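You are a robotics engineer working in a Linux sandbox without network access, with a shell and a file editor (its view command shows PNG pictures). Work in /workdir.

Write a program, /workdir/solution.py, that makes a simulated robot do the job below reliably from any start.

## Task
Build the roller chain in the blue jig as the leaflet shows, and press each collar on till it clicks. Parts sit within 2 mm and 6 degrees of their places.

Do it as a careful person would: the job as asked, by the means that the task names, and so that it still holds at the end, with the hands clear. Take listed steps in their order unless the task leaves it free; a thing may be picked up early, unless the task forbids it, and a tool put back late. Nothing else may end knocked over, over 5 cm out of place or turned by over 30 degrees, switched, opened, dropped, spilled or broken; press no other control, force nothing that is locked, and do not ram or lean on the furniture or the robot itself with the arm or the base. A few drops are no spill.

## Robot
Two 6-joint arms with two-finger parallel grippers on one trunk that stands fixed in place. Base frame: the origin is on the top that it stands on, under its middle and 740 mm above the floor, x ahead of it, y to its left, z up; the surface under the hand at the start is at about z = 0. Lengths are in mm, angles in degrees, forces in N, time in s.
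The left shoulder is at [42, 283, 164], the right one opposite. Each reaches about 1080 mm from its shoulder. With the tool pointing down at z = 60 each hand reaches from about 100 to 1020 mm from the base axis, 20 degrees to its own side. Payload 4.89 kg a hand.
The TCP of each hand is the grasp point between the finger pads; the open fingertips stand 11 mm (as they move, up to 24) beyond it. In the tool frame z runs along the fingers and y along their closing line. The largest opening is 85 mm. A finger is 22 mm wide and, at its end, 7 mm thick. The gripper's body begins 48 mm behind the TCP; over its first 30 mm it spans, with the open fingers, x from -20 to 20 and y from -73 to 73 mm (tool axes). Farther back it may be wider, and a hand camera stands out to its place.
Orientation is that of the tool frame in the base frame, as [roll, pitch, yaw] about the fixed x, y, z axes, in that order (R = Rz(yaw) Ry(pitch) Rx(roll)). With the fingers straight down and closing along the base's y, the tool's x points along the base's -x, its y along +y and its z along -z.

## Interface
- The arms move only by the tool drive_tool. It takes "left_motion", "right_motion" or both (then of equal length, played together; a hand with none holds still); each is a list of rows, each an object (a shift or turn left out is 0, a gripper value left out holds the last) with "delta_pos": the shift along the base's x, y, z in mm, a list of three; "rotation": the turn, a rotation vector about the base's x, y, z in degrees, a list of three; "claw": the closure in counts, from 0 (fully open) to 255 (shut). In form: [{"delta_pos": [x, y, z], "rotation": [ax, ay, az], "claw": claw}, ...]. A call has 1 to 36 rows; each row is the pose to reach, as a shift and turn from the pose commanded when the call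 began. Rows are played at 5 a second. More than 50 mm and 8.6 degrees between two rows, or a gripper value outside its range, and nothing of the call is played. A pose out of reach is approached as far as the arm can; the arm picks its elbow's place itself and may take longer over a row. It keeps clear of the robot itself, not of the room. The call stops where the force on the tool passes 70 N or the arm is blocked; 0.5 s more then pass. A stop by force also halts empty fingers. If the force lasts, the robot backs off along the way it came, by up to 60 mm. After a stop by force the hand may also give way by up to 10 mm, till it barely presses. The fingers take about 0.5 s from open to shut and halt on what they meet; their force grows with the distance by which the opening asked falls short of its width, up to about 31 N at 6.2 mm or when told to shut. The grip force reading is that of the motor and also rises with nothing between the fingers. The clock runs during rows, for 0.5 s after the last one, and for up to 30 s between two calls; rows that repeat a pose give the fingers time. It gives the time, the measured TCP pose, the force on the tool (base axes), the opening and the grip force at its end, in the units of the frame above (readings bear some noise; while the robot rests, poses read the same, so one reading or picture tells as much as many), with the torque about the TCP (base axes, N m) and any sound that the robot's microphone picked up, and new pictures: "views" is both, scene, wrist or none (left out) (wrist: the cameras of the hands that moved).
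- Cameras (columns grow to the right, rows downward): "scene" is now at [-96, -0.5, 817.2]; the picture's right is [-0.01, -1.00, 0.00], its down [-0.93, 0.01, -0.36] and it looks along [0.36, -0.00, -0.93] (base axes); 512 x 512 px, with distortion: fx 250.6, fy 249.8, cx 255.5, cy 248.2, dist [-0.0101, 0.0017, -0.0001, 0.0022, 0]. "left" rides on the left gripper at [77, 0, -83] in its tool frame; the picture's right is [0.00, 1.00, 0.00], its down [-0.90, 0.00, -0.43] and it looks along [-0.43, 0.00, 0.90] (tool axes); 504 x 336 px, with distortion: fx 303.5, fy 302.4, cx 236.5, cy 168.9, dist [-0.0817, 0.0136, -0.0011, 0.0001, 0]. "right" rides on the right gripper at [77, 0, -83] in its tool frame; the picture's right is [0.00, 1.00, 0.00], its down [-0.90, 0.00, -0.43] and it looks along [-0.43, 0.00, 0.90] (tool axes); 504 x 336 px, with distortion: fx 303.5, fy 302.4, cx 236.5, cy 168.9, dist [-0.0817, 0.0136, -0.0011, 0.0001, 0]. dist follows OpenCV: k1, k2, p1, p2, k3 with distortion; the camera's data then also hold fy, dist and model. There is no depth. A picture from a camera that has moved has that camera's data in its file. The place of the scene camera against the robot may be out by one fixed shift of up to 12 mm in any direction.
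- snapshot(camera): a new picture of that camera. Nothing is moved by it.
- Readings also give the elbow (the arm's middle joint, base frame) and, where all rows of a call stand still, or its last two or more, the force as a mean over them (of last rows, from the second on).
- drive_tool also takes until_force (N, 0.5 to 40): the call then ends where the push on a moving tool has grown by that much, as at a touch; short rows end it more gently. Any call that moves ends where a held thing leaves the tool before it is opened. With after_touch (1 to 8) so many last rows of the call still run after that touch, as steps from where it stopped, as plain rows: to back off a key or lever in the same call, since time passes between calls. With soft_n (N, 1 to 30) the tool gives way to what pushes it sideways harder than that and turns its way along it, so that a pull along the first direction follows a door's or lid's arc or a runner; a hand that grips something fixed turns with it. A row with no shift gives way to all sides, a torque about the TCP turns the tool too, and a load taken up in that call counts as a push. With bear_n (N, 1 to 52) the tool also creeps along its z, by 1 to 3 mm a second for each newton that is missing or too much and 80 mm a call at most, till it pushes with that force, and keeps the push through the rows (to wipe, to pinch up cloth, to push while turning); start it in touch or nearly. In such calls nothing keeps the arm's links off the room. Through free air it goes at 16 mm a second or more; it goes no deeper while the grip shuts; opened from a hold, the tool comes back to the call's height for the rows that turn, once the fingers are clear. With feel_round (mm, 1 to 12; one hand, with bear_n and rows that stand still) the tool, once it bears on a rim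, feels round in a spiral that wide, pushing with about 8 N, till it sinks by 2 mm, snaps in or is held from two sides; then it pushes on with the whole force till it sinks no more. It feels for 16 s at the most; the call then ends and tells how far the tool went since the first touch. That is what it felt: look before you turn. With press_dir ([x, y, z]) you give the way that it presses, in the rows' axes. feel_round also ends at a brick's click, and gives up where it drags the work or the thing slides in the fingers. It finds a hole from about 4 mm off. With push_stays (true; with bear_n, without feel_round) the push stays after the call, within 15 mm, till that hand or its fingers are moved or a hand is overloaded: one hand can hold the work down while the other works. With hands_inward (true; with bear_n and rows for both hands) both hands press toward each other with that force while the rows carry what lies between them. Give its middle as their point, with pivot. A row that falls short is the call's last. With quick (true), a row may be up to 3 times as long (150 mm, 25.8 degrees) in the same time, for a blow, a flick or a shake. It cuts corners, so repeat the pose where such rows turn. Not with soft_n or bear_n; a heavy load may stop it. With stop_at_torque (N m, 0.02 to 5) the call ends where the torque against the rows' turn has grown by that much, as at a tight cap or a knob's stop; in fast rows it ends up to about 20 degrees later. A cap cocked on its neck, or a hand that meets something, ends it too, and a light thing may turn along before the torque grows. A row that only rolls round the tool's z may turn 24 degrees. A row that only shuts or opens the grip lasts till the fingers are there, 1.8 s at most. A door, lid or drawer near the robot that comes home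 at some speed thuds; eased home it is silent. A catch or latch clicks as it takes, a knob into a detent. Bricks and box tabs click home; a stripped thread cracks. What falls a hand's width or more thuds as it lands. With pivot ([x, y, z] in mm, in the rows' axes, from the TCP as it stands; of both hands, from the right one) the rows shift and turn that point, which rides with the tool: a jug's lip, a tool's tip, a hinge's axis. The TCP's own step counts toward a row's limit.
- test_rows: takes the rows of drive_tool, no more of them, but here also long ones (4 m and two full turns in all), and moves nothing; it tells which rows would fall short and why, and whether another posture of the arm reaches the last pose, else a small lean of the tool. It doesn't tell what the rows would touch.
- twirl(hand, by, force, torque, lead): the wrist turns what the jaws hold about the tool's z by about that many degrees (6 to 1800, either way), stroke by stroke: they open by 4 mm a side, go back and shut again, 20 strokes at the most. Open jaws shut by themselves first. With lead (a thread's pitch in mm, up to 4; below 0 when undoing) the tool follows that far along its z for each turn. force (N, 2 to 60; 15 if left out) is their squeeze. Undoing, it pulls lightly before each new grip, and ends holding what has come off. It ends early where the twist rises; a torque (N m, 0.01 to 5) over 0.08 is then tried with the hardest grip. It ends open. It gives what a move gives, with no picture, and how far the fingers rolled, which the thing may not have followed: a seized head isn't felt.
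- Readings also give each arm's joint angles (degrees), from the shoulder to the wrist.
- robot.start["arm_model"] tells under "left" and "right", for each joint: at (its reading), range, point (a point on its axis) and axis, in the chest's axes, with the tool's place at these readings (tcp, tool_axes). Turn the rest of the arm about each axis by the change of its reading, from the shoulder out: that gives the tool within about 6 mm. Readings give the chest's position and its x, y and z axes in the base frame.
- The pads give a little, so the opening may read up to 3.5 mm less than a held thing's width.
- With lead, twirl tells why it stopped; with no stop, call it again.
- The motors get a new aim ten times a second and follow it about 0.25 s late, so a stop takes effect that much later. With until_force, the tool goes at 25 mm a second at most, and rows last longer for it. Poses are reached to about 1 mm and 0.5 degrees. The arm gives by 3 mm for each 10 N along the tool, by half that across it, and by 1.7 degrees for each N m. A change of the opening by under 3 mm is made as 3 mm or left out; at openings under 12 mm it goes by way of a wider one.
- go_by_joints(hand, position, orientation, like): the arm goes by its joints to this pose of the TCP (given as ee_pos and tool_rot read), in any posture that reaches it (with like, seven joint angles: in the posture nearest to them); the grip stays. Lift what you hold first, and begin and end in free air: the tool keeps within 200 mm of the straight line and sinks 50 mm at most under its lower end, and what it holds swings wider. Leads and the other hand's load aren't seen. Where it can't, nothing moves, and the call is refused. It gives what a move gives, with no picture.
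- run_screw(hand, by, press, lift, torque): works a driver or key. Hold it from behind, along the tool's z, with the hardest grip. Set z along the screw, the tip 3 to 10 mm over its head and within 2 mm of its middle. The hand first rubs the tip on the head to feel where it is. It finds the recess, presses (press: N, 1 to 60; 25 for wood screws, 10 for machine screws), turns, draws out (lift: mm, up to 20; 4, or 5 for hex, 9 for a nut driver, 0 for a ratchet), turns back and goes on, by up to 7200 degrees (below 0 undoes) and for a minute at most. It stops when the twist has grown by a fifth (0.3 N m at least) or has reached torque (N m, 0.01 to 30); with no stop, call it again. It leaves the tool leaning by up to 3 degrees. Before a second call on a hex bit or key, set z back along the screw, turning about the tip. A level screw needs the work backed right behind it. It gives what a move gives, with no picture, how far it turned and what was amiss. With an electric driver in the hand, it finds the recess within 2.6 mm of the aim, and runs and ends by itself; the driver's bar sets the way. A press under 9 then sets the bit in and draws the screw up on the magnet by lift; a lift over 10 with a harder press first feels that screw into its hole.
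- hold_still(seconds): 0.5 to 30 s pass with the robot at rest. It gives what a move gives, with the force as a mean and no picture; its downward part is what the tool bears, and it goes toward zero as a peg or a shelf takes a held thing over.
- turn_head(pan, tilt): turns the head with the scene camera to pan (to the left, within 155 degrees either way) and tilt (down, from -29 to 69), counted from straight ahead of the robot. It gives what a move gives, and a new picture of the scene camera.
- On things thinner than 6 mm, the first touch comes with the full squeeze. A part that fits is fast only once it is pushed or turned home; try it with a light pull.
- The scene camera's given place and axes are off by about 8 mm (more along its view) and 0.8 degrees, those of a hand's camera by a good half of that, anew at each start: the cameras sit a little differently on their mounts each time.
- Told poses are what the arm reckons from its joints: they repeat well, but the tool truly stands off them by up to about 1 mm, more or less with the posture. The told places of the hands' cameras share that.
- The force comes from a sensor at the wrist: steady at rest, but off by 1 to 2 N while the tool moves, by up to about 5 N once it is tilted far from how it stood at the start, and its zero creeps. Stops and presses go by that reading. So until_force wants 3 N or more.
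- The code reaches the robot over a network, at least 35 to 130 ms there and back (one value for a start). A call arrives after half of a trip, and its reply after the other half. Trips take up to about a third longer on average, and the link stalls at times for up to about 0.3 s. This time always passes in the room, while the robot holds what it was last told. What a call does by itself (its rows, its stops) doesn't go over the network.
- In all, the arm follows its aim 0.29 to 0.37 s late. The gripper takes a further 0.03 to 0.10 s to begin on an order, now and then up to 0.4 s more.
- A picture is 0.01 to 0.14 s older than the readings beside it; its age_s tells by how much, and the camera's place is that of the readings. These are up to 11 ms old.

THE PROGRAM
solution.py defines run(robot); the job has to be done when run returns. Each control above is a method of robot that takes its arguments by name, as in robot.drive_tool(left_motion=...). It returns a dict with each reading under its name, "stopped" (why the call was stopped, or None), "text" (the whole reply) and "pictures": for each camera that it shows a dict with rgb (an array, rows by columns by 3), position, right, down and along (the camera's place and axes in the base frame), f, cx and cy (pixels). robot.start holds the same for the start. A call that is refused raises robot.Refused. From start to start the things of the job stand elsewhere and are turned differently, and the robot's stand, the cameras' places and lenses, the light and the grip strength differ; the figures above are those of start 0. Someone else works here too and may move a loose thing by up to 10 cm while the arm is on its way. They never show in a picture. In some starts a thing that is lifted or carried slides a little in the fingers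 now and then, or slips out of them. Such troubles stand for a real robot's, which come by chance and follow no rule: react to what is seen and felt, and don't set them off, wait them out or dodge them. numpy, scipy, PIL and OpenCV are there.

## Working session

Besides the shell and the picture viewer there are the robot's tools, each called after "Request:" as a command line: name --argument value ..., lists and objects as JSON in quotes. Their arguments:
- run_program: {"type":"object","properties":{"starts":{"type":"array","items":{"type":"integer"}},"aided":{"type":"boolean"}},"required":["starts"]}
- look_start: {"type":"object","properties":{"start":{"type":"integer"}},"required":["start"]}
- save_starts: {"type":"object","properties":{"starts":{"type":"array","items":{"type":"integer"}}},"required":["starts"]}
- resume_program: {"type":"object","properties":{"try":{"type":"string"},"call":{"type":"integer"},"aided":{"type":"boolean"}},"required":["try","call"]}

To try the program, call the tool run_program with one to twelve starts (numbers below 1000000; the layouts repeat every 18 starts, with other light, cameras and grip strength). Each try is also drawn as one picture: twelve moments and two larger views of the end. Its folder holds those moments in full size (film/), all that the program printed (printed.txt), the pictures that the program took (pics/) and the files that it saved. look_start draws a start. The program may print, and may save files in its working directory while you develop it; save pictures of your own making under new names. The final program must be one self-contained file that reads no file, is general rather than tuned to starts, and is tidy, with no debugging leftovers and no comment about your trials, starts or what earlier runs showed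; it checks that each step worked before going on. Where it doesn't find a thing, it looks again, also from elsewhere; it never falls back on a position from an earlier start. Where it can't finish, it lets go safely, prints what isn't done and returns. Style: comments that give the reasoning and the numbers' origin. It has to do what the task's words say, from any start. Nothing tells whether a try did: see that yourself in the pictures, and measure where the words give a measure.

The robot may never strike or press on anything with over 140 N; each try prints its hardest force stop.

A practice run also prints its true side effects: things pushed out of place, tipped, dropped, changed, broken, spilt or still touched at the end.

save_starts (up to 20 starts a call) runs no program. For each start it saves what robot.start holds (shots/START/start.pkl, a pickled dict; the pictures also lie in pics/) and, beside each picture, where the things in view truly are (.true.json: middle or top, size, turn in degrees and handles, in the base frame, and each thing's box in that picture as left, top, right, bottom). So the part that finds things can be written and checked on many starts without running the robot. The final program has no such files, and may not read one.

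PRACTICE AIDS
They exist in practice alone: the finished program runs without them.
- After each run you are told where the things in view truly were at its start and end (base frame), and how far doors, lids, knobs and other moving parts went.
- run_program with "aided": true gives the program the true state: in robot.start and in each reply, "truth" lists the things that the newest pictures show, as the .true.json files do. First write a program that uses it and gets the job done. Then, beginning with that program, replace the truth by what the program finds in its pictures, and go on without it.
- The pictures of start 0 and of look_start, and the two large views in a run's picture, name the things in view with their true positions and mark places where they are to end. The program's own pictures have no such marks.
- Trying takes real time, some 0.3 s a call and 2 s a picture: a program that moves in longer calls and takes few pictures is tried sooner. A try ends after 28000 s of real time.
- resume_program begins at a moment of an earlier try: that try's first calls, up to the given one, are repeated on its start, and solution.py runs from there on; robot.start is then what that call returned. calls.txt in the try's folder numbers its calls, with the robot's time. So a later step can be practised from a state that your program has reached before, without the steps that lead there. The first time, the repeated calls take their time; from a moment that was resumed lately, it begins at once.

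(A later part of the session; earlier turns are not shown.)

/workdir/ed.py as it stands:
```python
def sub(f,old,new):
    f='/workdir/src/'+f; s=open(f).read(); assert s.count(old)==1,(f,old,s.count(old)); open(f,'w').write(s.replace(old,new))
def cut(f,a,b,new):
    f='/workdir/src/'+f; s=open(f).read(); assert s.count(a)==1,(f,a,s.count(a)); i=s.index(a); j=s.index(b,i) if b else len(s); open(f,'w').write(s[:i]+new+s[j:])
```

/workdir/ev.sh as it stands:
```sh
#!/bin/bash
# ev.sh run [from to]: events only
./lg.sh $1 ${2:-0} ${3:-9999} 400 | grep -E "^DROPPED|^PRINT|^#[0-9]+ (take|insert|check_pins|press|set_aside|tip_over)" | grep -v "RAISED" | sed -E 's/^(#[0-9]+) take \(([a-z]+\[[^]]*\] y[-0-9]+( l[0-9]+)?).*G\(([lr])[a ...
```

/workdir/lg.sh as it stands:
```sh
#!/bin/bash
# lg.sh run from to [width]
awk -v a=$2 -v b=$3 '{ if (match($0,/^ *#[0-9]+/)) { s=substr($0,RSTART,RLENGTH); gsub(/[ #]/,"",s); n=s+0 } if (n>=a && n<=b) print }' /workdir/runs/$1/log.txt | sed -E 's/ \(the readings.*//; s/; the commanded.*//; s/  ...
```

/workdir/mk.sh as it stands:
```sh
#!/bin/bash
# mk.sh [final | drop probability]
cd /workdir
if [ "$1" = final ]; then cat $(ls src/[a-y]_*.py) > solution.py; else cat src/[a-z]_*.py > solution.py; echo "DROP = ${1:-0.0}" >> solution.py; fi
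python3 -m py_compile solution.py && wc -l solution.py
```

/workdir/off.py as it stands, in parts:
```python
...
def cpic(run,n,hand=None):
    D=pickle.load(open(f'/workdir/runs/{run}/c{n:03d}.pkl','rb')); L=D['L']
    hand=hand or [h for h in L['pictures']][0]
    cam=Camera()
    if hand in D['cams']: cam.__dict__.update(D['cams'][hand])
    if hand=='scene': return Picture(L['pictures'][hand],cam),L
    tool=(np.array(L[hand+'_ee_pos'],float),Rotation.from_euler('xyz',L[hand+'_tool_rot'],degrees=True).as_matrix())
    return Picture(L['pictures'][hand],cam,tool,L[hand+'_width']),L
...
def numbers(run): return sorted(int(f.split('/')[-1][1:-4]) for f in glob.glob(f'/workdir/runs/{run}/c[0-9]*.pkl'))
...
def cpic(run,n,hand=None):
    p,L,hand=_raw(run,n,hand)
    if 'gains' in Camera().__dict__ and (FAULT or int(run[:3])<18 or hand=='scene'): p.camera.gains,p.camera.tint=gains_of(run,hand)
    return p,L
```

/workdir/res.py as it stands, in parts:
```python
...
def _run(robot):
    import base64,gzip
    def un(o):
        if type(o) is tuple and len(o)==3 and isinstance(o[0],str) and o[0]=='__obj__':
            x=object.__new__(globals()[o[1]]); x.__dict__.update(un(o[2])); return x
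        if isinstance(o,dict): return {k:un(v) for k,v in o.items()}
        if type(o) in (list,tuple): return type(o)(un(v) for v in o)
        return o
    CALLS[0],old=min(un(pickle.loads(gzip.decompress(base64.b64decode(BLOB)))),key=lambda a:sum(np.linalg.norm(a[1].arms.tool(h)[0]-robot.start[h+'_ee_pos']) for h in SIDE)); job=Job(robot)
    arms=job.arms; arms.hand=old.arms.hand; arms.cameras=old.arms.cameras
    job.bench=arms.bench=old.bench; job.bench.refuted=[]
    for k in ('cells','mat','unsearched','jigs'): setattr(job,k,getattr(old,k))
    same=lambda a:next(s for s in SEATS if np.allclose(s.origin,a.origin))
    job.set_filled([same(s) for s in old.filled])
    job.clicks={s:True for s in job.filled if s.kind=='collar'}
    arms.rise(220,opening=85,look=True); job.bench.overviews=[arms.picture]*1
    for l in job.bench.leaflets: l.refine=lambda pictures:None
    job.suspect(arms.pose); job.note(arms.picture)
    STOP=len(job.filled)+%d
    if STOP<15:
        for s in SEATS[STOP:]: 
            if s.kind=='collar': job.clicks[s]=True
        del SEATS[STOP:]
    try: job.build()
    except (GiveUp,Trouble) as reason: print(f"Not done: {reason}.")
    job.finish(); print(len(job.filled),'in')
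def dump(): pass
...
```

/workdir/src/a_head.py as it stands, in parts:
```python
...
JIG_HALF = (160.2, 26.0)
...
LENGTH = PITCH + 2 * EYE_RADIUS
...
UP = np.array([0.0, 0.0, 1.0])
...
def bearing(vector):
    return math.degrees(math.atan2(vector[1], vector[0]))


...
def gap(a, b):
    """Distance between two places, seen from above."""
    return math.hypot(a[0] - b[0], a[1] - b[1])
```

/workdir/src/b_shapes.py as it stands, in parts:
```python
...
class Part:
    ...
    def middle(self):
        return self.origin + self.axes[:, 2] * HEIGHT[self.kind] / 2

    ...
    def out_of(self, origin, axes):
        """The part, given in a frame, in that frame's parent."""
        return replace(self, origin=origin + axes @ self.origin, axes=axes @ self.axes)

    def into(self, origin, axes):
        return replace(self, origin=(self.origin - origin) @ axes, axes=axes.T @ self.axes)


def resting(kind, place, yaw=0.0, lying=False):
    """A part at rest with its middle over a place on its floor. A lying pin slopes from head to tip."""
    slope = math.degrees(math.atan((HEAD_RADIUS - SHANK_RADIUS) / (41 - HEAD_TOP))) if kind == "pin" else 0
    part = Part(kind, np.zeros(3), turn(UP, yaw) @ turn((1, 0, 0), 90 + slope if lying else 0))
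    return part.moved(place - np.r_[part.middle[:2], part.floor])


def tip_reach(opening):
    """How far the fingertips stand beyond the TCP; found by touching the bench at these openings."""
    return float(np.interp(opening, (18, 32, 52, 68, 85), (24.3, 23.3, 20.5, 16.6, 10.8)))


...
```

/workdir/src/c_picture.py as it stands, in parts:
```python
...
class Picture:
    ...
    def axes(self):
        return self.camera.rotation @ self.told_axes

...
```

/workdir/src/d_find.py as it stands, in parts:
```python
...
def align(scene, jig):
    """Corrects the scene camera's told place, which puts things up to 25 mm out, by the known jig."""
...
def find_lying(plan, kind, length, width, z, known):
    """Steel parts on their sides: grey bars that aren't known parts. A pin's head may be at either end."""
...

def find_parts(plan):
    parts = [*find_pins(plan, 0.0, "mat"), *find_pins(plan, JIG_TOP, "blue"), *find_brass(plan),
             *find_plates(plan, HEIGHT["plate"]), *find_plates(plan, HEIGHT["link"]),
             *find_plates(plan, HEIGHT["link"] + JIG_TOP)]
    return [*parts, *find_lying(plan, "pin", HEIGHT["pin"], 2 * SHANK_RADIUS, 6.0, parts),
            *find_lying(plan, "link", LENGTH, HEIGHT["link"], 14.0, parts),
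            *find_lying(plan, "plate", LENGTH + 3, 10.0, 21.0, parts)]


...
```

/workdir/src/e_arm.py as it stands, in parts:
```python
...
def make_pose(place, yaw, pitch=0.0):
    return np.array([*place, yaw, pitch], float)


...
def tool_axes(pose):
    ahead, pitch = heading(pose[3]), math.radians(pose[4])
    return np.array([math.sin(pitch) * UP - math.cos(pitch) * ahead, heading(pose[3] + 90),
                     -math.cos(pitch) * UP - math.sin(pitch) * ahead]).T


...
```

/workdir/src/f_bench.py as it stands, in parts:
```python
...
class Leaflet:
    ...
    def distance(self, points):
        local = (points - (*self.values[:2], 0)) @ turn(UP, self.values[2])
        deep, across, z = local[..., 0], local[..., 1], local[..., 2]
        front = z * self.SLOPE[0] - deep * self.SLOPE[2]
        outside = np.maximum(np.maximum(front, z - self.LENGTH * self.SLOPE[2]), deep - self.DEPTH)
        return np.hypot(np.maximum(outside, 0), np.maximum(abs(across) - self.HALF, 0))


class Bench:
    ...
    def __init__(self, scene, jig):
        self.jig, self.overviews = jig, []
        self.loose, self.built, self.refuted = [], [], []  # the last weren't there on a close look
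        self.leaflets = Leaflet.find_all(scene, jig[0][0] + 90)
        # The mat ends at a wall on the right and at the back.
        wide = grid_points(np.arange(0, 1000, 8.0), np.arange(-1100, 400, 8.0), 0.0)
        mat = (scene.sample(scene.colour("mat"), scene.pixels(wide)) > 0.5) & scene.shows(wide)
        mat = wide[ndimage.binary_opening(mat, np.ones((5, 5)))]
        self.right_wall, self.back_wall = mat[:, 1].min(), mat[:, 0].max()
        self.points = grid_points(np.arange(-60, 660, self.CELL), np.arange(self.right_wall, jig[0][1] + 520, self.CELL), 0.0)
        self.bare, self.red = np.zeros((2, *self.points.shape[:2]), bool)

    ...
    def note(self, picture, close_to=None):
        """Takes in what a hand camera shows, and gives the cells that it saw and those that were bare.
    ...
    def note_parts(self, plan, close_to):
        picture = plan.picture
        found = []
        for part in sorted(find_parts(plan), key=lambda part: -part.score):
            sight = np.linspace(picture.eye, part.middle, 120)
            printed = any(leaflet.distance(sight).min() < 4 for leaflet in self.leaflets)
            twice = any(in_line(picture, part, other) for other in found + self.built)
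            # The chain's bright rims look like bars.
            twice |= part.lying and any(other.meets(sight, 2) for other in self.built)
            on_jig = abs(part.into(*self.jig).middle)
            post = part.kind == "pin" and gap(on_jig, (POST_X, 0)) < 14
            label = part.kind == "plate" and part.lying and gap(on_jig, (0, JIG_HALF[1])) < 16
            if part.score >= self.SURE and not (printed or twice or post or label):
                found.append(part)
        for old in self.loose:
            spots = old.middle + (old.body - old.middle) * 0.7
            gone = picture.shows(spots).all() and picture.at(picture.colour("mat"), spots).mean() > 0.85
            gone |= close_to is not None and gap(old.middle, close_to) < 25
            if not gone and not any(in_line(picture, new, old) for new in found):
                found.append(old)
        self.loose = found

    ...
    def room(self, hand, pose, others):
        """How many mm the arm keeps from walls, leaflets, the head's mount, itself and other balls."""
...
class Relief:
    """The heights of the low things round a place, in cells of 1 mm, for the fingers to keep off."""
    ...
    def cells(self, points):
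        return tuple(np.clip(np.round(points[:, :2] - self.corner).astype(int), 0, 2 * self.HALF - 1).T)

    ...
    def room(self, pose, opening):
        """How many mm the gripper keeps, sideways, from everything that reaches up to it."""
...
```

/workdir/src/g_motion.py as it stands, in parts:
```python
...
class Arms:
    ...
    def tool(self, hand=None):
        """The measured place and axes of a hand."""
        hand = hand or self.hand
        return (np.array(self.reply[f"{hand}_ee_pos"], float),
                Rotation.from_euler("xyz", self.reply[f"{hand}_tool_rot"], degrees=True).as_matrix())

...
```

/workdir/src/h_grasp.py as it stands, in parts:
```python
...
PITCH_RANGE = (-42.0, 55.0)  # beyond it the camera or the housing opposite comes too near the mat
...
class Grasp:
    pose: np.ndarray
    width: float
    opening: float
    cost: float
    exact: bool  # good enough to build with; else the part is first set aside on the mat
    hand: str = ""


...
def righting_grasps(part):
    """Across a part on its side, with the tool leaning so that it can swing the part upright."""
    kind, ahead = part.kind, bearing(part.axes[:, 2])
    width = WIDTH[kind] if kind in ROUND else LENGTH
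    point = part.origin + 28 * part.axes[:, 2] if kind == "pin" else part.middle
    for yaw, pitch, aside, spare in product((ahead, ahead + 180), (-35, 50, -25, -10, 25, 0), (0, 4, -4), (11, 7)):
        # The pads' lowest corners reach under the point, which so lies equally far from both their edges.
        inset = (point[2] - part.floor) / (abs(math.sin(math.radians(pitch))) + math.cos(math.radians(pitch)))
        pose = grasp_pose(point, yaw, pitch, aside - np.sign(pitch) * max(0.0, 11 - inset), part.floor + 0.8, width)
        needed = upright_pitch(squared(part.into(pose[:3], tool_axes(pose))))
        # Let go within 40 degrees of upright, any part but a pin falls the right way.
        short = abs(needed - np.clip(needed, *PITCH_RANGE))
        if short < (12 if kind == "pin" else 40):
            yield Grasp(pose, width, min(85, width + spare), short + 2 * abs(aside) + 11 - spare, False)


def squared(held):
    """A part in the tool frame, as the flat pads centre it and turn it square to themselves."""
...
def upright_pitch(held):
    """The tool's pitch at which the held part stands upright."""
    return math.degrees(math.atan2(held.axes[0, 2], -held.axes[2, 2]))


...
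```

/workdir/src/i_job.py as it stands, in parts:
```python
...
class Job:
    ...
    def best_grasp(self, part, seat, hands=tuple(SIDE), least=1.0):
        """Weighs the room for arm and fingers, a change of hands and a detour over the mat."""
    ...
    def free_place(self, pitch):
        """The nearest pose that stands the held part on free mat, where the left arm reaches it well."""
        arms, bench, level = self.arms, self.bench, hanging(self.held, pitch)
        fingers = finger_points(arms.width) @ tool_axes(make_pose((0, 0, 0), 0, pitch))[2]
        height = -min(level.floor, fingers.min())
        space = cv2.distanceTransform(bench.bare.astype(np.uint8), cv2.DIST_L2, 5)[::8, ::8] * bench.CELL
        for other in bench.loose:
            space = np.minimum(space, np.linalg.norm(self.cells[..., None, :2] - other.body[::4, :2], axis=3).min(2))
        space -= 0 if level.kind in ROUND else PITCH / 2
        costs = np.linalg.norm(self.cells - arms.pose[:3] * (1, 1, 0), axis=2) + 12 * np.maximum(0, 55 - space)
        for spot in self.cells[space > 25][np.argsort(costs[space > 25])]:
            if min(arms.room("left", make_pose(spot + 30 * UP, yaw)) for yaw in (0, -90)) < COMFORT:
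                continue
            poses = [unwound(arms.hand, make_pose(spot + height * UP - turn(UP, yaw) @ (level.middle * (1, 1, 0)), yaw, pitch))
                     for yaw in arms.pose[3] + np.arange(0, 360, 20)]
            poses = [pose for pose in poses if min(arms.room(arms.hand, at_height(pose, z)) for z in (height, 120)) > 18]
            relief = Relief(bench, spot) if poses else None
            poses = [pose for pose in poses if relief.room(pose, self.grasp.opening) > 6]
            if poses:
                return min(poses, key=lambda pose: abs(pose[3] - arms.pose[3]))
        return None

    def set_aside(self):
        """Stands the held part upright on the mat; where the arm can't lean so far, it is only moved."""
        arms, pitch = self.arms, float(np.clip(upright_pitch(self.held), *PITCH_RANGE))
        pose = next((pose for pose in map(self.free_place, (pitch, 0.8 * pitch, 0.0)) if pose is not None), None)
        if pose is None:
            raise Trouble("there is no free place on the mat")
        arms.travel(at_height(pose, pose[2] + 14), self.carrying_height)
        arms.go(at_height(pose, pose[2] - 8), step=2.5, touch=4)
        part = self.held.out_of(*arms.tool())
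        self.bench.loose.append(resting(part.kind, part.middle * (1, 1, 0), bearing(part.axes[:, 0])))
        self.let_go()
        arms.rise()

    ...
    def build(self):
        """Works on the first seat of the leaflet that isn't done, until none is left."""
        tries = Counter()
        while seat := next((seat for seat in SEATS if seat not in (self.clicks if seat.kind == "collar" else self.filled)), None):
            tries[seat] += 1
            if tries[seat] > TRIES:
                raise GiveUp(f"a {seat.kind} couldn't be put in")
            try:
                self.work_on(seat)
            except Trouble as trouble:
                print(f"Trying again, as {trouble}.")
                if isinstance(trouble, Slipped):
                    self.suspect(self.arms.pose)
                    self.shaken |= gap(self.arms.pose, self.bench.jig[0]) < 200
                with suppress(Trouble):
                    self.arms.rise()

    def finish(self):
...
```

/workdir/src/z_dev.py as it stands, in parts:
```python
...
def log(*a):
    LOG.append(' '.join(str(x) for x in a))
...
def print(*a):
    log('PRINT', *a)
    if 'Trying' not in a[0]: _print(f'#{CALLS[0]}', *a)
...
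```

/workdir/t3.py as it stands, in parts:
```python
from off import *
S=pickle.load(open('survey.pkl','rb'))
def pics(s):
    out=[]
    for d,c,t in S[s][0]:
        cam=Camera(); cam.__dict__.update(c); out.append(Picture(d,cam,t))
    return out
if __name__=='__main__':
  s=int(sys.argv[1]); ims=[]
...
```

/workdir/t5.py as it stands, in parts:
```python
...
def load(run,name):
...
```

```bash
cd /workdir; sed -i "s/print(len(job.filled),'in')/print(f'{len(job.filled)} in')/" res.py; ./ev.sh 020_start71 | head; ./lg.sh 021_start65 133 152 210
```

```text
  ! the plate had to be drawn free.
#99 take plate[245.3, -213.2, 15.2] y-53 l13 l -47, 44.6 o33.0 c105 rough
#103 set_aside
#108 take plate[147.9, -180.4, 2.2] y-47 l -47.4, -0 o31 c1 E
#114 IN plate -50
PRINT 5 in
   #134 t412 l n5 [187.8, -197.4, 219.9] y3 w85.2   PIC
   #135 t416 l n7 [119.3, -228.2, 220.4] y0 w85.2   PIC
#135 handiest ((pin[193.4, -219.6, 5.5] y-27 l95 s0.94), pin[75, 0, 32.3] y0 s1.00) -> pin[193.4, -219.6, 5.5] y-27 l95 s0.94
#135 take (pin[193.4, -219.6, 5.5] y-27 l95 s0.94, pin[75, 0, 32.3] y0 s1.00) RAISED Trouble('the pin is out of reach')
PRINT Trying again, as the pin is out of reach.
   #136 t419 l n3 [119.5, -228.2, 220.5] y0 w85.2
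#136 handiest ((pin[193.4, -219.6, 5.5] y-27 l95 s0.94), pin[75, 0, 32.3] y0 s1.00) -> pin[193.4, -219.6, 5.5] y-27 l95 s0.94
#136 take (pin[193.4, -219.6, 5.5] y-27 l95 s0.94, pin[75, 0, 32.3] y0 s1.00) RAISED Trouble('the pin is out of reach')
PRINT Trying again, as the pin is out of reach.
   #137 t420 l n3 [119.5, -228.2, 220.5] y0 w85.2
   #138 t422 l n6 [259.8, -228, 220.2] y0 w85.2   PIC
   #139 t427 l n8 [190.2, -419.8, 220] y-45 w85.2   PIC
   #140 t432 l n14 [259.6, 92.2, 220.2] y-90 w85.2   PIC
   #141 t437 l n9 [119.7, -164, 220] y-90 w85.2   PIC
   #142 t441 l n8 [189.4, -419.9, 219.7] y-135 w85.2   PIC
   #143 t447 l n15 [459.9, 91.8, 220.2] y-180 w85.2   PIC
   #144 t451 l n7 [329.6, -36.2, 220.1] y-180 w85.2   PIC
   #145 t456 l n10 [399.9, -356.4, 220.3] y-180 w85.2   PIC
   #146 t463 l n20 [433.1, 179.1, 569.9] y-30 w85.2
   #147 t465 l n6 [439.8, 285.9, 640.1] y-0 w85.2
   #148 t469 r n14 [439.9, -286.1, 640.3] y0 w24.8
   #149 t472 l n14 [98.6, 19, 640] y-65 w85.2
   #150 t477 r n20 [459.4, -612.1, 220.1] y-135 w85.2   PIC
   #151 t482 r n14 [190.8, -611.7, 219.6] y135 w85.2   PIC
   #152 t490 r n20 [380, -204, 220.2] y-90 w85.2
```

```bash
cd /workdir; cat t22.py t9.py | head -60; python3 - <<'E'
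import pickle,numpy as np
R=pickle.load(open('/workdir/b1.pkl','rb'))
for r in R:
    if r[0]!='hit': print(r[0],r[1],r[2],r[3],np.round(r[4]),round(r[5]),round(r[6],2))
E
```

```text
from t9 import *
for s in map(int,sys.argv[1:]):
    j=job_of(s); B=j.bench; rng=np.random.default_rng(s); out=[]; n=0; t0=time.time()
    parts=[q for q in B.loose if q.kind!='plate']; 
    for q in parts:
        B.loose.remove(q)
        bare0=B.bare.copy(); B.bare|=np.linalg.norm(B.points[...,:2]-q.middle[:2],axis=2)<(18 if q.kind in ROUND else 0)
        for k in range(5):
            d=heading(rng.uniform(0,360))*rng.uniform(50,100)
            m=resting(q.kind,(q.middle+d)*(1,1,0),bearing(q.axes[:,0]))
            R=Relief(B,m.middle); 
            c=np.round((m.body[:,:2]-B.points[0,0,:2])/2).astype(int)
            if (c<0).any() or (c>=B.bare.shape).any() or m.body[:,0].min()<-25: continue
            if B.bare[tuple(c.T)].mean()<0.97 or R.height[R.cells(m.body)].max()>0 or min(l.distance(m.body).min() for l in B.leaflets)<3: continue
            B.loose.append(m); n+=1
            g=j.best_grasp(m,None,least=1.0); B.loose.remove(m)
            if g is None: out.append(f'{m.kind[:3]}{m.middle[:2].round().astype(int)}y{bearing(m.axes[:,0]):.0f} NONE({"arm" if j.best_grasp(m,None,least=-math.inf) is None else "fingers"})')
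        B.loose.append(q); B.bare=bare0
    print(s,n,round(time.time()-t0),' | '.join(out),flush=True)
from t3 import *
class Stub:
    start=pickle.load(open('shots/0/start.pkl','rb'))
def job_of(s):
    F=sorted(glob.glob(f'runs/006_start{s}/pics/*scene.png'))
    sc=pic(F[1],Camera()); jig=S[s][1]; align(sc,jig)
    j=Job(Stub); j.bench=j.arms.bench=B=Bench(sc,jig); j.jigs={'left':jig,'right':jig}
    for p in pics(s): 
        if p.tool[0][2]>150: B.note(p)
    j.arms.hand='left'; j.arms.aims['left']=(jig[0]+100*UP,tool_axes(make_pose((0,0,0),-90)))
    return j
if __name__=='__main__':
  for s in map(int,sys.argv[1:]):
    j=job_of(s); B=j.bench; out=[]; t=time.time()
    for q in list(B.loose):
        if q.kind=='collar':
            B.loose.remove(q); q=q.moved((0,0,(14 if B.in_the_way(q) else 0)-q.floor)); B.loose.append(q)
    for q in sorted(B.loose,key=lambda q:q.kind):
        seat=next(x for x in SEATS if x.kind==q.kind)
        g=j.best_grasp(q,seat,least=-math.inf)
        if g is None: out.append(f'{q.kind[:3]}{q.middle[:2].round().astype(int)} NONE'); continue
        j.arms.hand=g.hand; j.arms.aims[g.hand]=(B.jig[0]+(0,60,100),tool_axes(make_pose((0,0,0),0)))
        try: n=len(j.arms.route(at_height(g.pose,93),93))
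        except Trouble: n='NOROUTE'
        j.arms.hand='left'; j.arms.aims['left']=(B.jig[0]+100*UP,tool_axes(make_pose((0,0,0),-90)))
        if g.cost>25 or n not in(1,2): out.append(f'{q.kind[:3]}{q.middle[:2].round().astype(int)} {g.hand[0]} y{wrap(g.pose[3]):.0f} p{g.pose[4]:.0f} c{g.cost:.0f}{"" if g.exact else " rough"} r{j.arms.room(g.hand,g.pose):.0f} f{Relief(B,q.middle,q).room(g.pose,g.opening):.0f} n{n}')
    print(s,len(B.loose),round(time.time()-t,1),' | '.join(out))
false 012_start37 169 plate [471. 284.  12.] 90 0.76
false 012_start38 30 plate [441. 316.  12.] 90 0.86
miss 012_start38 67 link [120. -22.  10.] 0 0
miss 012_start38 130 link [ 456. -293.   10.] 0 0
miss 012_start41 19 link [ 373. -147.   10.] 0 0
miss 012_start47 120 pin [ 93. -43.  22.] 0 0
false 012_start47 131 plate [249.  70.  12.] 90 0.75
miss 012_start49 19 link [138. -29.  10.] 0 0
miss 015_start36 19 pin [357. -19.  22.] 0 0
miss 015_start36 19 link [182.  -3.  10.] 0 0
miss 015_start36 89 plate [ 316. -287.   18.] 0 0
false 015_start36 159 collar [ 351. -243.    8.] 0 1.0
false 015_start36 159 link [ 119. -129.   10.] 0 1.0
false 015_start36 159 link [274. -35.  19.] 5 0.88
miss 015_start40 29 pin [345. 269.  22.] 0 0
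false 015_start40 194 plate [443. 315.  12.] 90 0.77
miss 015_start45 19 pin [ 310. -119.   22.] 0 0
miss 015_start45 19 pin [391.   4.  22.] 0 0
miss 015_start46 19 link [ 328. -162.   10.] 0 0
false 015_start50 58 plate [363. 284.  12.] 90 0.78
miss 015_start52 73 plate [ 335. -322.   18.] 0 0
miss 017_start54 91 collar [440. 259.   5.] 0 0
miss 017_start54 165 plate [ 402. -267.   18.] 0 0
miss 017_start55 98 pin [359. 320.  22.] 0 0
miss 017_start57 19 pin [ 326. -172.   22.] 0 0
miss 017_start57 19 link [383. -94.  10.] 0 0
miss 017_start57 138 pin [ 234. -199.   17.] 129 0
miss 017_start57 278 pin [ 233. -205.   17.] 125 0
miss 017_start57 435 pin [ 256. -160.   21.] 99 0
miss 017_start57 456 pin [ 233. -205.   17.] 125 0
miss 017_start57 456 pin [ 256. -160.   21.] 99 0
miss 017_start58 19 link [370. -39.  10.] 0 0
miss 017_start59 126 collar [ 334. -196.    5.] 2 0
false 017_start60 194 link [373. -58.  10.] 0 0.94
false 017_start61 375 plate [432. 316.  12.] 90 0.79
false 017_start61 487 plate [484. 286.  12.] 90 0.84
false 017_start61 518 pin [299.  -9.   5.] 95 0.78
miss 017_start61 518 plate [307. -16.  12.] 90 0
miss 017_start64 147 plate [ 272. -315.   13.] 19 0
miss 017_start64 172 plate [ 132. -245.    2.] 0 0
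miss 017_start64 319 collar [393. -94.   5.] 0 0
miss 017_start64 392 plate [ 420. -180.    2.] 0 0
miss 017_start71 119 plate [ 259. -282.   18.] 0 0
```

```bash
cd /workdir; cat > e.py <<'E'
from ed import *
sub('d_find.py','''def find_parts(plan):
''','''def find_parts(plan, on_edge=False):
''')
sub('d_find.py','''            *find_lying(plan, "plate", LENGTH + 3, 10.0, 21.0, parts)]''','''            *(find_lying(plan, "plate", LENGTH + 3, 10.0, 21.0, parts) if on_edge else ())]''')
sub('f_bench.py','''        self.jig, self.overviews = jig, []
''','''        self.jig, self.overviews, self.plate_falls = jig, [], []
''')
sub('f_bench.py','sorted(find_parts(plan), key','sorted(find_parts(plan, on_edge=bool(self.plate_falls)), key')
sub('f_bench.py','''            label = part.kind == "plate" and part.lying and gap(on_jig, (0, JIG_HALF[1])) < 16
            if part.score >= self.SURE and not (printed or twice or post or label):''','''            # A plate on its edge looks like the jig's label or a dish's rim, so it counts only where one has fallen.
            rim = part.kind == "plate" and part.lying and (
                gap(on_jig, (0, JIG_HALF[1])) < 16 or all(gap(part.middle, place) > 180 for place in self.plate_falls))
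            if part.score >= self.SURE and not (printed or twice or post or rim):''')
sub('i_job.py','''                    self.shaken |= gap(self.arms.pose, self.bench.jig[0]) < 200
''','''                    self.shaken |= gap(self.arms.pose, self.bench.jig[0]) < 200
                    if self.held.kind == "plate":
                        self.bench.plate_falls.append(self.arms.pose)
''')
E
python3 e.py; sed -i "s/job.bench.refuted=\[\]/job.bench.refuted=[]; job.bench.plate_falls=[arms.pose]/" res.py
cat >> off.py <<'E'
def job_at(run):
    """A job after its survey, from a stored run."""
    class Stub: start=pickle.load(open('/workdir/shots/0/start.pkl','rb'))
    cal=pickle.load(open(f'/workdir/runs/{run}/cal.pkl','rb')); ns=numbers(run)
    scene,_=cpic(run,ns[0],'scene'); align(scene,cal['jigs']['left'])
    j=Job(Stub); j.bench=j.arms.bench=B=Bench(scene,cal['jigs']['left']); j.jigs=cal['jigs']
    first=int(next(l for l in open(f'/workdir/runs/{run}/log.txt') if ' handiest ' in l).split()[0][1:])
    for n in ns[1:]:
        if n<=first:
            p,L=cpic(run,n)
            if p.tool[0][2]>150: B.note(p)
    j.arms.hand='left'; j.arms.aims['left']=(B.jig[0]+100*UP,tool_axes(make_pose((0,0,0),-90)))
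    return j
E
cat > t34.py <<'E'
from off import *
kind=sys.argv[1]
for run in sys.argv[2:]:
    j=job_at(run); B=j.bench; rng=np.random.default_rng(1); out=[]; n=0; t0=time.time()
    src_=[q for q in B.loose if q.kind==kind]
    for q in src_: B.loose.remove(q)
    while n<40:
        q=src_[rng.integers(len(src_))]; seat=B.jig[0]+(0,rng.uniform(-75,75),0); f=rng.uniform(0,1)
        m=resting(kind,(q.middle*(1-f)+seat*f+rng.normal(0,30,3))*(1,1,0),rng.uniform(0,360),True)
        R=Relief(B,m.middle)
        if R.height[R.cells(m.body)].max()>0 or min(l.distance(m.body).min() for l in B.leaflets)<3: continue
        B.loose.append(m); n+=1
        g=j.best_grasp(m,None,least=1.0)
        if g is None: out.append(f'{m.middle[:2].round().astype(int)}y{bearing(m.axes[:,2]):.0f} {"arm" if j.best_grasp(m,None,least=-math.inf) is None else "fing"}')
        B.loose.remove(m)
    print(run,B.jig[0].round(),n,round(time.time()-t0),' | '.join(out),flush=True)
E
(timeout 500 python3 t34.py pin 017_start65 017_start54 017_start67 > o1.txt 2>&1 &); timeout 500 python3 t34.py pin 017_start58 017_start61 015_start44; sleep 5; cat o1.txt
```

```text
017_start58 [265. -40.   0.] 40 2 [411 217]y-152 fing | [351 255]y-21 fing | [456  62]y47 arm | [311 -47]y62 fing | [304  53]y-84 fing | [146 244]y132 arm | [167 249]y111 arm | [466 181]y-61 arm | [310  65]y136 fing | [275 139]y168 fing | [193 271]y96 arm | [206 153]y39 fing
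017_start61 [266. -40.   0.] 40 2 [ 381 -116]y11 arm | [331 -70]y-100 fing | [318 -67]y-140 fing | [299 -51]y94 fing | [264 139]y152 fing | [316  96]y-116 fing | [325 -95]y36 fing | [187 210]y105 arm | [ 388 -149]y2 arm
015_start44 [265. -39.   0.] 40 2 [402 256]y-21 fing | [390  75]y11 arm | [400 101]y47 fing | [332 147]y-7 fing | [378  53]y137 fing | [227  36]y82 fing | [302  32]y94 fing | [218  49]y-83 fing | [155 180]y132 arm | [177 182]y111 arm | [160 168]y-89 fing | [209 177]y-15 fing | [396  38]y2 arm
017_start65 [ 266. -240.    0.] 40 2 [131 -13]y-152 arm | [ 379 -133]y29 arm | [179   4]y-170 arm | [ 218 -147]y94 fing | [482   8]y-21 arm | [398 -93]y-7 arm | [ 225 -166]y82 fing | [430 -68]y-21 arm | [434 -82]y24 arm | [ 91 -46]y132 arm | [109 -46]y111 arm | [482 -23]y-61 arm | [469 -20]y0 arm
017_start54 [265. -40.   0.] 40 2 [ 47 138]y-152 arm | [436 134]y11 arm | [402 153]y-26 arm | [173  65]y-158 arm | [224 -21]y71 fing | [310  56]y-120 fing | [302 -50]y-84 fing | [376 140]y36 fing | [186  38]y144 fing | [185 -34]y-19 fing | [300 -80]y-104 fing | [98 89]y-162 arm | [419 142]y-177 fing | [397  72]y-32 arm
```

```bash
cd /workdir; cat > e.py <<'E'
from ed import *
sub('h_grasp.py','''    hand: str = ""
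''','''    rights: bool = True  # else a lying pin can only be moved to where it can be stood up
    hand: str = ""
''')
sub('h_grasp.py','''        if short < (12 if kind == "pin" else 40):
            yield Grasp(pose, width, min(85, width + spare), short + 2 * abs(aside) + 11 - spare, False)
''','''        rights = short < (12 if kind == "pin" else 40)
        if rights or kind == "pin":
            cost = (short if rights else 100 + abs(pitch)) + 2 * abs(aside) + 11 - spare
            yield Grasp(pose, width, min(85, width + spare), cost, False, rights)
''')
sub('b_shapes.py','''def tip_reach(opening):''','''def settled(part):
    """The part as it comes to rest when it is let go just over the mat."""
    yaw = bearing(part.axes[:, 2]) + 90 if part.lying else bearing(part.axes[:, 0])
    return resting(part.kind, part.middle * (1, 1, 0), yaw, part.lying)


def tip_reach(opening):''')
sub('i_job.py','''            poses = [pose for pose in poses if relief.room(pose, self.grasp.opening) > 6]
            if poses:
                return min(poses, key=lambda pose: abs(pose[3] - arms.pose[3]))
        return None
''','''            for pose in sorted(poses, key=lambda pose: abs(pose[3] - arms.pose[3])):
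                if relief.room(pose, self.grasp.opening) > 6 and (not level.lying or can_be_stood_up(pose)):
                    return pose
        return None
''')
sub('i_job.py','''        """The nearest pose that stands the held part on free mat, where the left arm reaches it well."""
''','''        """The nearest pose that puts the held part on free mat, where the left arm reaches it well."""
        def can_be_stood_up(pose):
            grasp = self.best_grasp(settled(self.held.out_of(pose[:3], tool_axes(pose))), None, least=6)
            return grasp is not None and grasp.rights and grasp.cost < 70

''')
sub('i_job.py','''        pose = next((pose for pose in map(self.free_place, (pitch, 0.8 * pitch, 0.0)) if pose is not None), None)
''','''        pitches = [pitch, 0.8 * pitch] * self.grasp.rights + [self.grasp.pose[4]]
        pose = next((pose for pose in map(self.free_place, pitches) if pose is not None), None)
''')
sub('i_job.py','''        part = self.held.out_of(*arms.tool())
        self.bench.loose.append(resting(part.kind, part.middle * (1, 1, 0), bearing(part.axes[:, 0])))
''','''        self.bench.loose.append(settled(self.held.out_of(*arms.tool())))
''')
E
python3 e.py; cat > t34.py <<'E'
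from off import *
kind=sys.argv[1]
for run in sys.argv[2:]:
    j=job_at(run); B=j.bench; rng=np.random.default_rng(1); out=[]; n=0; t0=time.time(); moved=0; tmax=0
    src_=[q for q in B.loose if q.kind==kind]
    for q in src_: B.loose.remove(q)
    while n<30:
        q=src_[rng.integers(len(src_))]; seat=B.jig[0]+(0,rng.uniform(-75,75),0); f=rng.uniform(0,1)
        m=resting(kind,(q.middle*(1-f)+seat*f+rng.normal(0,30,3))*(1,1,0),rng.uniform(0,360),True)
        R=Relief(B,m.middle)
        if R.height[R.cells(m.body)].max()>0 or min(l.distance(m.body).min() for l in B.leaflets)<3: continue
        B.loose.append(m); n+=1; j.arms.hand='left'; j.arms.aims['left']=(B.jig[0]+100*UP,tool_axes(make_pose((0,0,0),-90)))
        g=j.best_grasp(m,None,least=1.0)
        if g is None: out.append(f'{m.middle[:2].round().astype(int)}y{bearing(m.axes[:,2]):.0f} {"arm" if j.best_grasp(m,None,least=-math.inf) is None else "fing"}')
        B.loose.remove(m)
        if g:
            j.arms.hand=g.hand; j.arms.aims[g.hand]=(g.pose[:3],tool_axes(g.pose)); j.grasp=g; j.held=squared(m.into(g.pose[:3],tool_axes(g.pose))); j.arms.reply=dict(j.arms.reply); j.arms.reply[g.hand+'_width']=g.width
            pitch=float(np.clip(upright_pitch(j.held),*PITCH_RANGE)); t1=time.time()
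            for k,pp in enumerate([pitch,.8*pitch]*g.rights+[g.pose[4]]):
                pose=j.free_place(pp)
                if pose is not None: break
            tmax=max(tmax,time.time()-t1); moved+=not g.rights
            if pose is None or k>0: out.append(f'{m.middle[:2].round().astype(int)} {g.hand} p{g.pose[4]:.0f} k{k} {"NOPLACE" if pose is None else ""}')
    print(run,B.jig[0].round(),n,'moved',moved,round(time.time()-t0),'tmax',round(tmax),' | '.join(out),flush=True)
E
(timeout 550 python3 t34.py pin 017_start65 017_start54 017_start67 > o1.txt 2>&1 &); timeout 550 python3 t34.py pin 017_start58 017_start61 015_start44; sleep 15; cat o1.txt
```

```text
Traceback (most recent call last):
  File "/workdir/t34.py", line 19, in <module>
    for k,pp in enumerate([pitch,.8*pitch]*g.rights+[g.pose[4]]):
                          ~~~~~~~~~~~~~~~~^~~~~~~~~
TypeError: can't multiply sequence by non-int of type 'numpy.bool'Traceback (most recent call last):
  File "/workdir/t34.py", line 19, in <module>
    for k,pp in enumerate([pitch,.8*pitch]*g.rights+[g.pose[4]]):
                          ~~~~~~~~~~~~~~~~^~~~~~~~~
TypeError: can't multiply sequence by non-int of type 'numpy.bool'
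```

```bash
cd /workdir; python3 - <<'E'
from ed import *
sub('i_job.py','''        pitches = [pitch, 0.8 * pitch] * self.grasp.rights + [self.grasp.pose[4]]
''','''        pitches = (pitch, 0.8 * pitch, self.grasp.pose[4]) if self.grasp.rights else (self.grasp.pose[4],)
''')
E
sed -i 's/\*g.rights+/*int(g.rights)+/' t34.py
(timeout 550 python3 t34.py pin 017_start65 017_start54 017_start67 > o1.txt 2>&1 &); timeout 550 python3 t34.py pin 017_start58 017_start61 015_start44; sleep 15; cat o1.txt
```

```text
Traceback (most recent call last):
  File "/workdir/t34.py", line 20, in <module>
    pose=j.free_place(pp)
  File "sol", line 1646, in free_place
TypeError: 'NoneType' object is not subscriptableTraceback (most recent call last):
  File "/workdir/t34.py", line 20, in <module>
    pose=j.free_place(pp)
  File "sol", line 1646, in free_place
TypeError: 'NoneType' object is not subscriptable
```

```bash
cd /workdir; sed -i 's/^    first=int(next/    j.cells=B.points[::8,::8]\n    first=int(next/' off.py
(timeout 550 python3 t34.py pin 017_start65 017_start54 017_start67 > o1.txt 2>&1 &); timeout 550 python3 t34.py pin 017_start58 017_start61 015_start44; sleep 15; cat o1.txt
```

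```text
017_start58 [265. -40.   0.] 30 moved 7 4 tmax 0 [351 255]y-21 fing | [311 -47]y62 fing | [304  53]y-84 fing | [275 139]y168 fing
017_start61 [266. -40.   0.] 30 moved 2 3 tmax 0 [331 -70]y-100 fing | [318 -67]y-140 fing | [299 -51]y94 fing | [264 139]y152 fing | [316  96]y-116 fing | [325 -95]y36 fing
015_start44 [265. -39.   0.] 30 moved 4 3 tmax 0 [402 256]y-21 fing | [390  75]y11 fing | [332 147]y-7 fing | [378  53]y137 fing | [227  36]y82 fing | [302  32]y94 fing | [218  49]y-83 fing
017_start65 [ 266. -240.    0.] 30 moved 9 4 tmax 0 [ 218 -147]y94 fing | [ 225 -166]y82 fing | [434 -82]y24 fing
017_start54 [265. -40.   0.] 30 moved 5 4 tmax 0 [224 -21]y71 fing | [310  56]y-120 fing | [302 -50]y-84 fing | [186  38]y144 fing
017_start67 [215. -40.   0.] 30 moved 6 3 tmax 0 [176  14]y94 fing | [261 243]y11 fing | [247 244]y-26 fing | [180  11]y82 fing | [249 134]y144 fing | [359 190]y132 fing
```

```bash
cd /workdir; python3 res.py 0 1 017_start61:236 015_start40:159 017_start65:133 017_start71:86
```

```text
1926 solution.py
```

Request:
resume_program --try "017_start65" --call 133 --aided true

```text
start 65: the program ran to its end; ended at 1253 s after 270 calls; force stops 0; side effects: none; picture: runs/022_start65/film.png
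truly, at the start (base frame, mm): outer plate middle [244.0, -561.0, 18.0], turned -71.0 degrees; outer plate middle [286.0, -546.0, 18.0], turned -71.0 degrees; outer plate middle [327.0, -532.0, 18.0], turned -71.0 degrees; chain pin middle [498.0, 12.0, 22.0], turned 93.0 degrees; outer plate middle [369.0, -517.0, 18.0], turned -71.0 degrees; roller link middle [365.0, -224.0, 10.0], turned -161.0 degrees; roller link middle [44.0, -132.0, 10.0], turned -142.0 degrees; roller link middle [170.0, -356.0, 10.0], turned -90.0 degrees; white pin board middle [315.0, 5.0, 9.0], turned -90.0 degrees; leaflet middle [556.0, -291.0, 133.0], turned -86.0 degrees; sanding pad middle [375.0, 185.0, 13.0]; plate rest middle [306.0, -539.0, 8.0], turned -71.0 degrees; dish middle [268.0, 190.0, 8.0], turned -90.0 degrees; leaflet middle [629.0, 320.0, 133.0], turned -90.0 degrees; case lid middle [375.0, 305.0, 17.0], turned -90.0 degrees
truly, at the end (base frame, mm): chain pin middle [265.0, -315.0, 32.0], turned -41.0 degrees; outer plate middle [244.0, -561.0, 18.0], turned -71.0 degrees; chain pin middle [265.0, -215.0, 32.0], turned 117.0 degrees; outer plate middle [286.0, -546.0, 18.0], turned -71.0 degrees; chain pin middle [197.0, -222.0, 5.0], turned -30.0 degrees; outer plate middle [327.0, -532.0, 18.0], turned -71.0 degrees; chain pin middle [265.0, -265.0, 32.0], turned 108.0 degrees; outer plate middle [369.0, -517.0, 18.0], turned -71.0 degrees; roller link middle [365.0, -224.0, 10.0], turned -161.0 degrees; roller link middle [44.0, -132.0, 10.0], turned -142.0 degrees; roller link middle [170.0, -356.0, 10.0], turned -90.0 degrees; collar middle [115.0, -227.0, 5.0], turned -38.0 degrees; collar middle [148.0, -147.0, 5.0], turned 68.0 degrees; collar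 middle [174.0, -211.0, 5.0], turned 110.0 degrees; collar middle [356.0, -308.0, 5.0], turned -140.0 degrees
#401 Not done: a pin couldn't be put in.
#403 3 in
time 1252.7 calls 403
```

Request:
resume_program --try "015_start40" --call 159 --aided true

```text
start 40: the program ran to its end; ended at 1560 s after 195 calls; force stops 0; side effects: none; picture: runs/023_start40/film.png
truly, at the start (base frame, mm): chain pin middle [345.0, 269.0, 22.0], turned -55.0 degrees; outer plate middle [158.0, -289.0, 18.0], turned -92.0 degrees; chain pin middle [156.0, 258.0, 22.0], turned 76.0 degrees; outer plate middle [202.0, -290.0, 18.0], turned -92.0 degrees; chain pin middle [481.0, 216.0, 22.0], turned -33.0 degrees; outer plate middle [246.0, -291.0, 18.0], turned -92.0 degrees; chain pin middle [350.0, 44.0, 22.0], turned -75.0 degrees; outer plate middle [290.0, -293.0, 18.0], turned -92.0 degrees; roller link middle [97.0, -109.0, 10.0], turned 96.0 degrees; roller link middle [370.0, -40.0, 10.0], turned 175.0 degrees; roller link middle [467.0, -382.0, 10.0], turned -70.0 degrees; collar middle [202.0, 170.0, 5.0], turned -153.0 degrees; collar middle [174.0, -89.0, 5.0], turned -38.0 degrees; collar middle [211.0, 115.0, 5.0], turned -18.0 degrees; collar middle [130.0, -11.0, 5.0], turned 152.0 degrees; leaflet middle [572.0, -95.0, 133.0], turned -100.0 degrees
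truly, at the end (base frame, mm): outer plate middle [135.0, -289.0, 11.0], turned -92.0 degrees; outer plate middle [266.0, -90.0, 40.0], turned -90.0 degrees; outer plate middle [265.0, 9.0, 16.0], turned -90.0 degrees; outer plate middle [265.0, -90.0, 16.0], turned -90.0 degrees; roller link middle [265.0, -140.0, 28.0], turned 90.0 degrees; roller link middle [265.0, -40.0, 28.0], turned 90.0 degrees; roller link middle [265.0, 60.0, 28.0], turned -90.0 degrees; collar middle [202.0, 170.0, 5.0], turned -153.0 degrees; collar middle [174.0, -89.0, 5.0], turned -38.0 degrees; collar middle [211.0, 115.0, 5.0], turned -18.0 degrees; collar middle [130.0, -11.0, 5.0], turned 152.0 degrees
#351 Not done: no plate was found.
#354 10 in
time 1560.3 calls 354
```

Request:
resume_program --try "017_start61" --call 236 --aided true

```text
start 61: the program ran to its end; ended at 745 s after 24 calls; force stops 0; side effects: none; picture: runs/024_start61/film.png
truly, at the start (base frame, mm): outer plate middle [350.0, -298.0, 18.0], turned -72.0 degrees; outer plate middle [392.0, -285.0, 18.0], turned -72.0 degrees; outer plate middle [434.0, -271.0, 18.0], turned -72.0 degrees; chain pin middle [191.0, 268.0, 22.0], turned 35.0 degrees; outer plate middle [475.0, -257.0, 18.0], turned -72.0 degrees; roller link middle [100.0, 49.0, 10.0], turned -7.0 degrees; roller link middle [361.0, 89.0, 10.0], turned -170.0 degrees; roller link middle [164.0, -32.0, 10.0], turned -41.0 degrees; collar middle [421.0, 255.0, 5.0], turned -148.0 degrees; leaflet middle [629.0, 520.0, 133.0], turned -90.0 degrees; leaflet middle [568.0, 37.0, 133.0], turned -90.0 degrees; case lid middle [375.0, 505.0, 17.0], turned -90.0 degrees; sanding pad middle [375.0, 385.0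, 13.0]; plate rest middle [413.0, -278.0, 8.0], turned -72.0 degrees
truly, at the end (base frame, mm): chain pin middle [265.0, 35.0, 32.0], turned 63.0 degrees; outer plate middle [265.0, -90.0, 16.0], turned -90.0 degrees; outer plate middle [265.0, 10.0, 16.0], turned -90.0 degrees; chain pin middle [265.0, -15.0, 32.0], turned 108.0 degrees; outer plate middle [265.0, -90.0, 40.0], turned -90.0 degrees; chain pin middle [265.0, -65.0, 32.0], turned 33.0 degrees; outer plate middle [265.0, 10.0, 40.0], turned 90.0 degrees; roller link middle [265.0, 60.0, 28.0], turned -90.0 degrees; roller link middle [265.0, -140.0, 28.0], turned -90.0 degrees; roller link middle [265.0, -40.0, 28.0], turned -90.0 degrees; collar middle [358.0, 192.0, 17.0], turned 38.0 degrees; collar middle [421.0, 255.0, 5.0], turned -148.0 degrees; collar middle [326.0, -83.0, 5.0], turned -161.0 degrees; collar middle [192.0, -137.0, 5.0], turned -146.0 degrees
#260 11 in
time 744.8 calls 260
```

```bash
cd /workdir; for r in 022_start65 023_start40 024_start61; do echo == $r; ./ev.sh $r | head -14; done
```

```text
== 022_start65
  ! the pin had to be drawn free.
  ! the fingers closed to 0 mm, not 8.
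     28   ! the pin had to be drawn free.
PRINT Not done: a pin couldn't be put in.
PRINT 3 in
== 023_start40
      4   ! there is no room to take the plate.
  ! the plate isn't where it was.
      8   ! there is no room to take the plate.
      3   ! the plate isn't where it was.
      3   ! there is no room to take the plate.
  ! the plate isn't where it was.
PRINT Not done: no plate was found.
PRINT 10 in
== 024_start61
#242 take plate[307.9, -15.1, 11.9] y90 l90 l -0, -25 o85 c101 rough
#247 set_aside
#252 take plate[388.4, -19.7, 2.2] y-10 l -10, -0 o31 c1 E
#258 IN plate 50
PRINT 11 in
```

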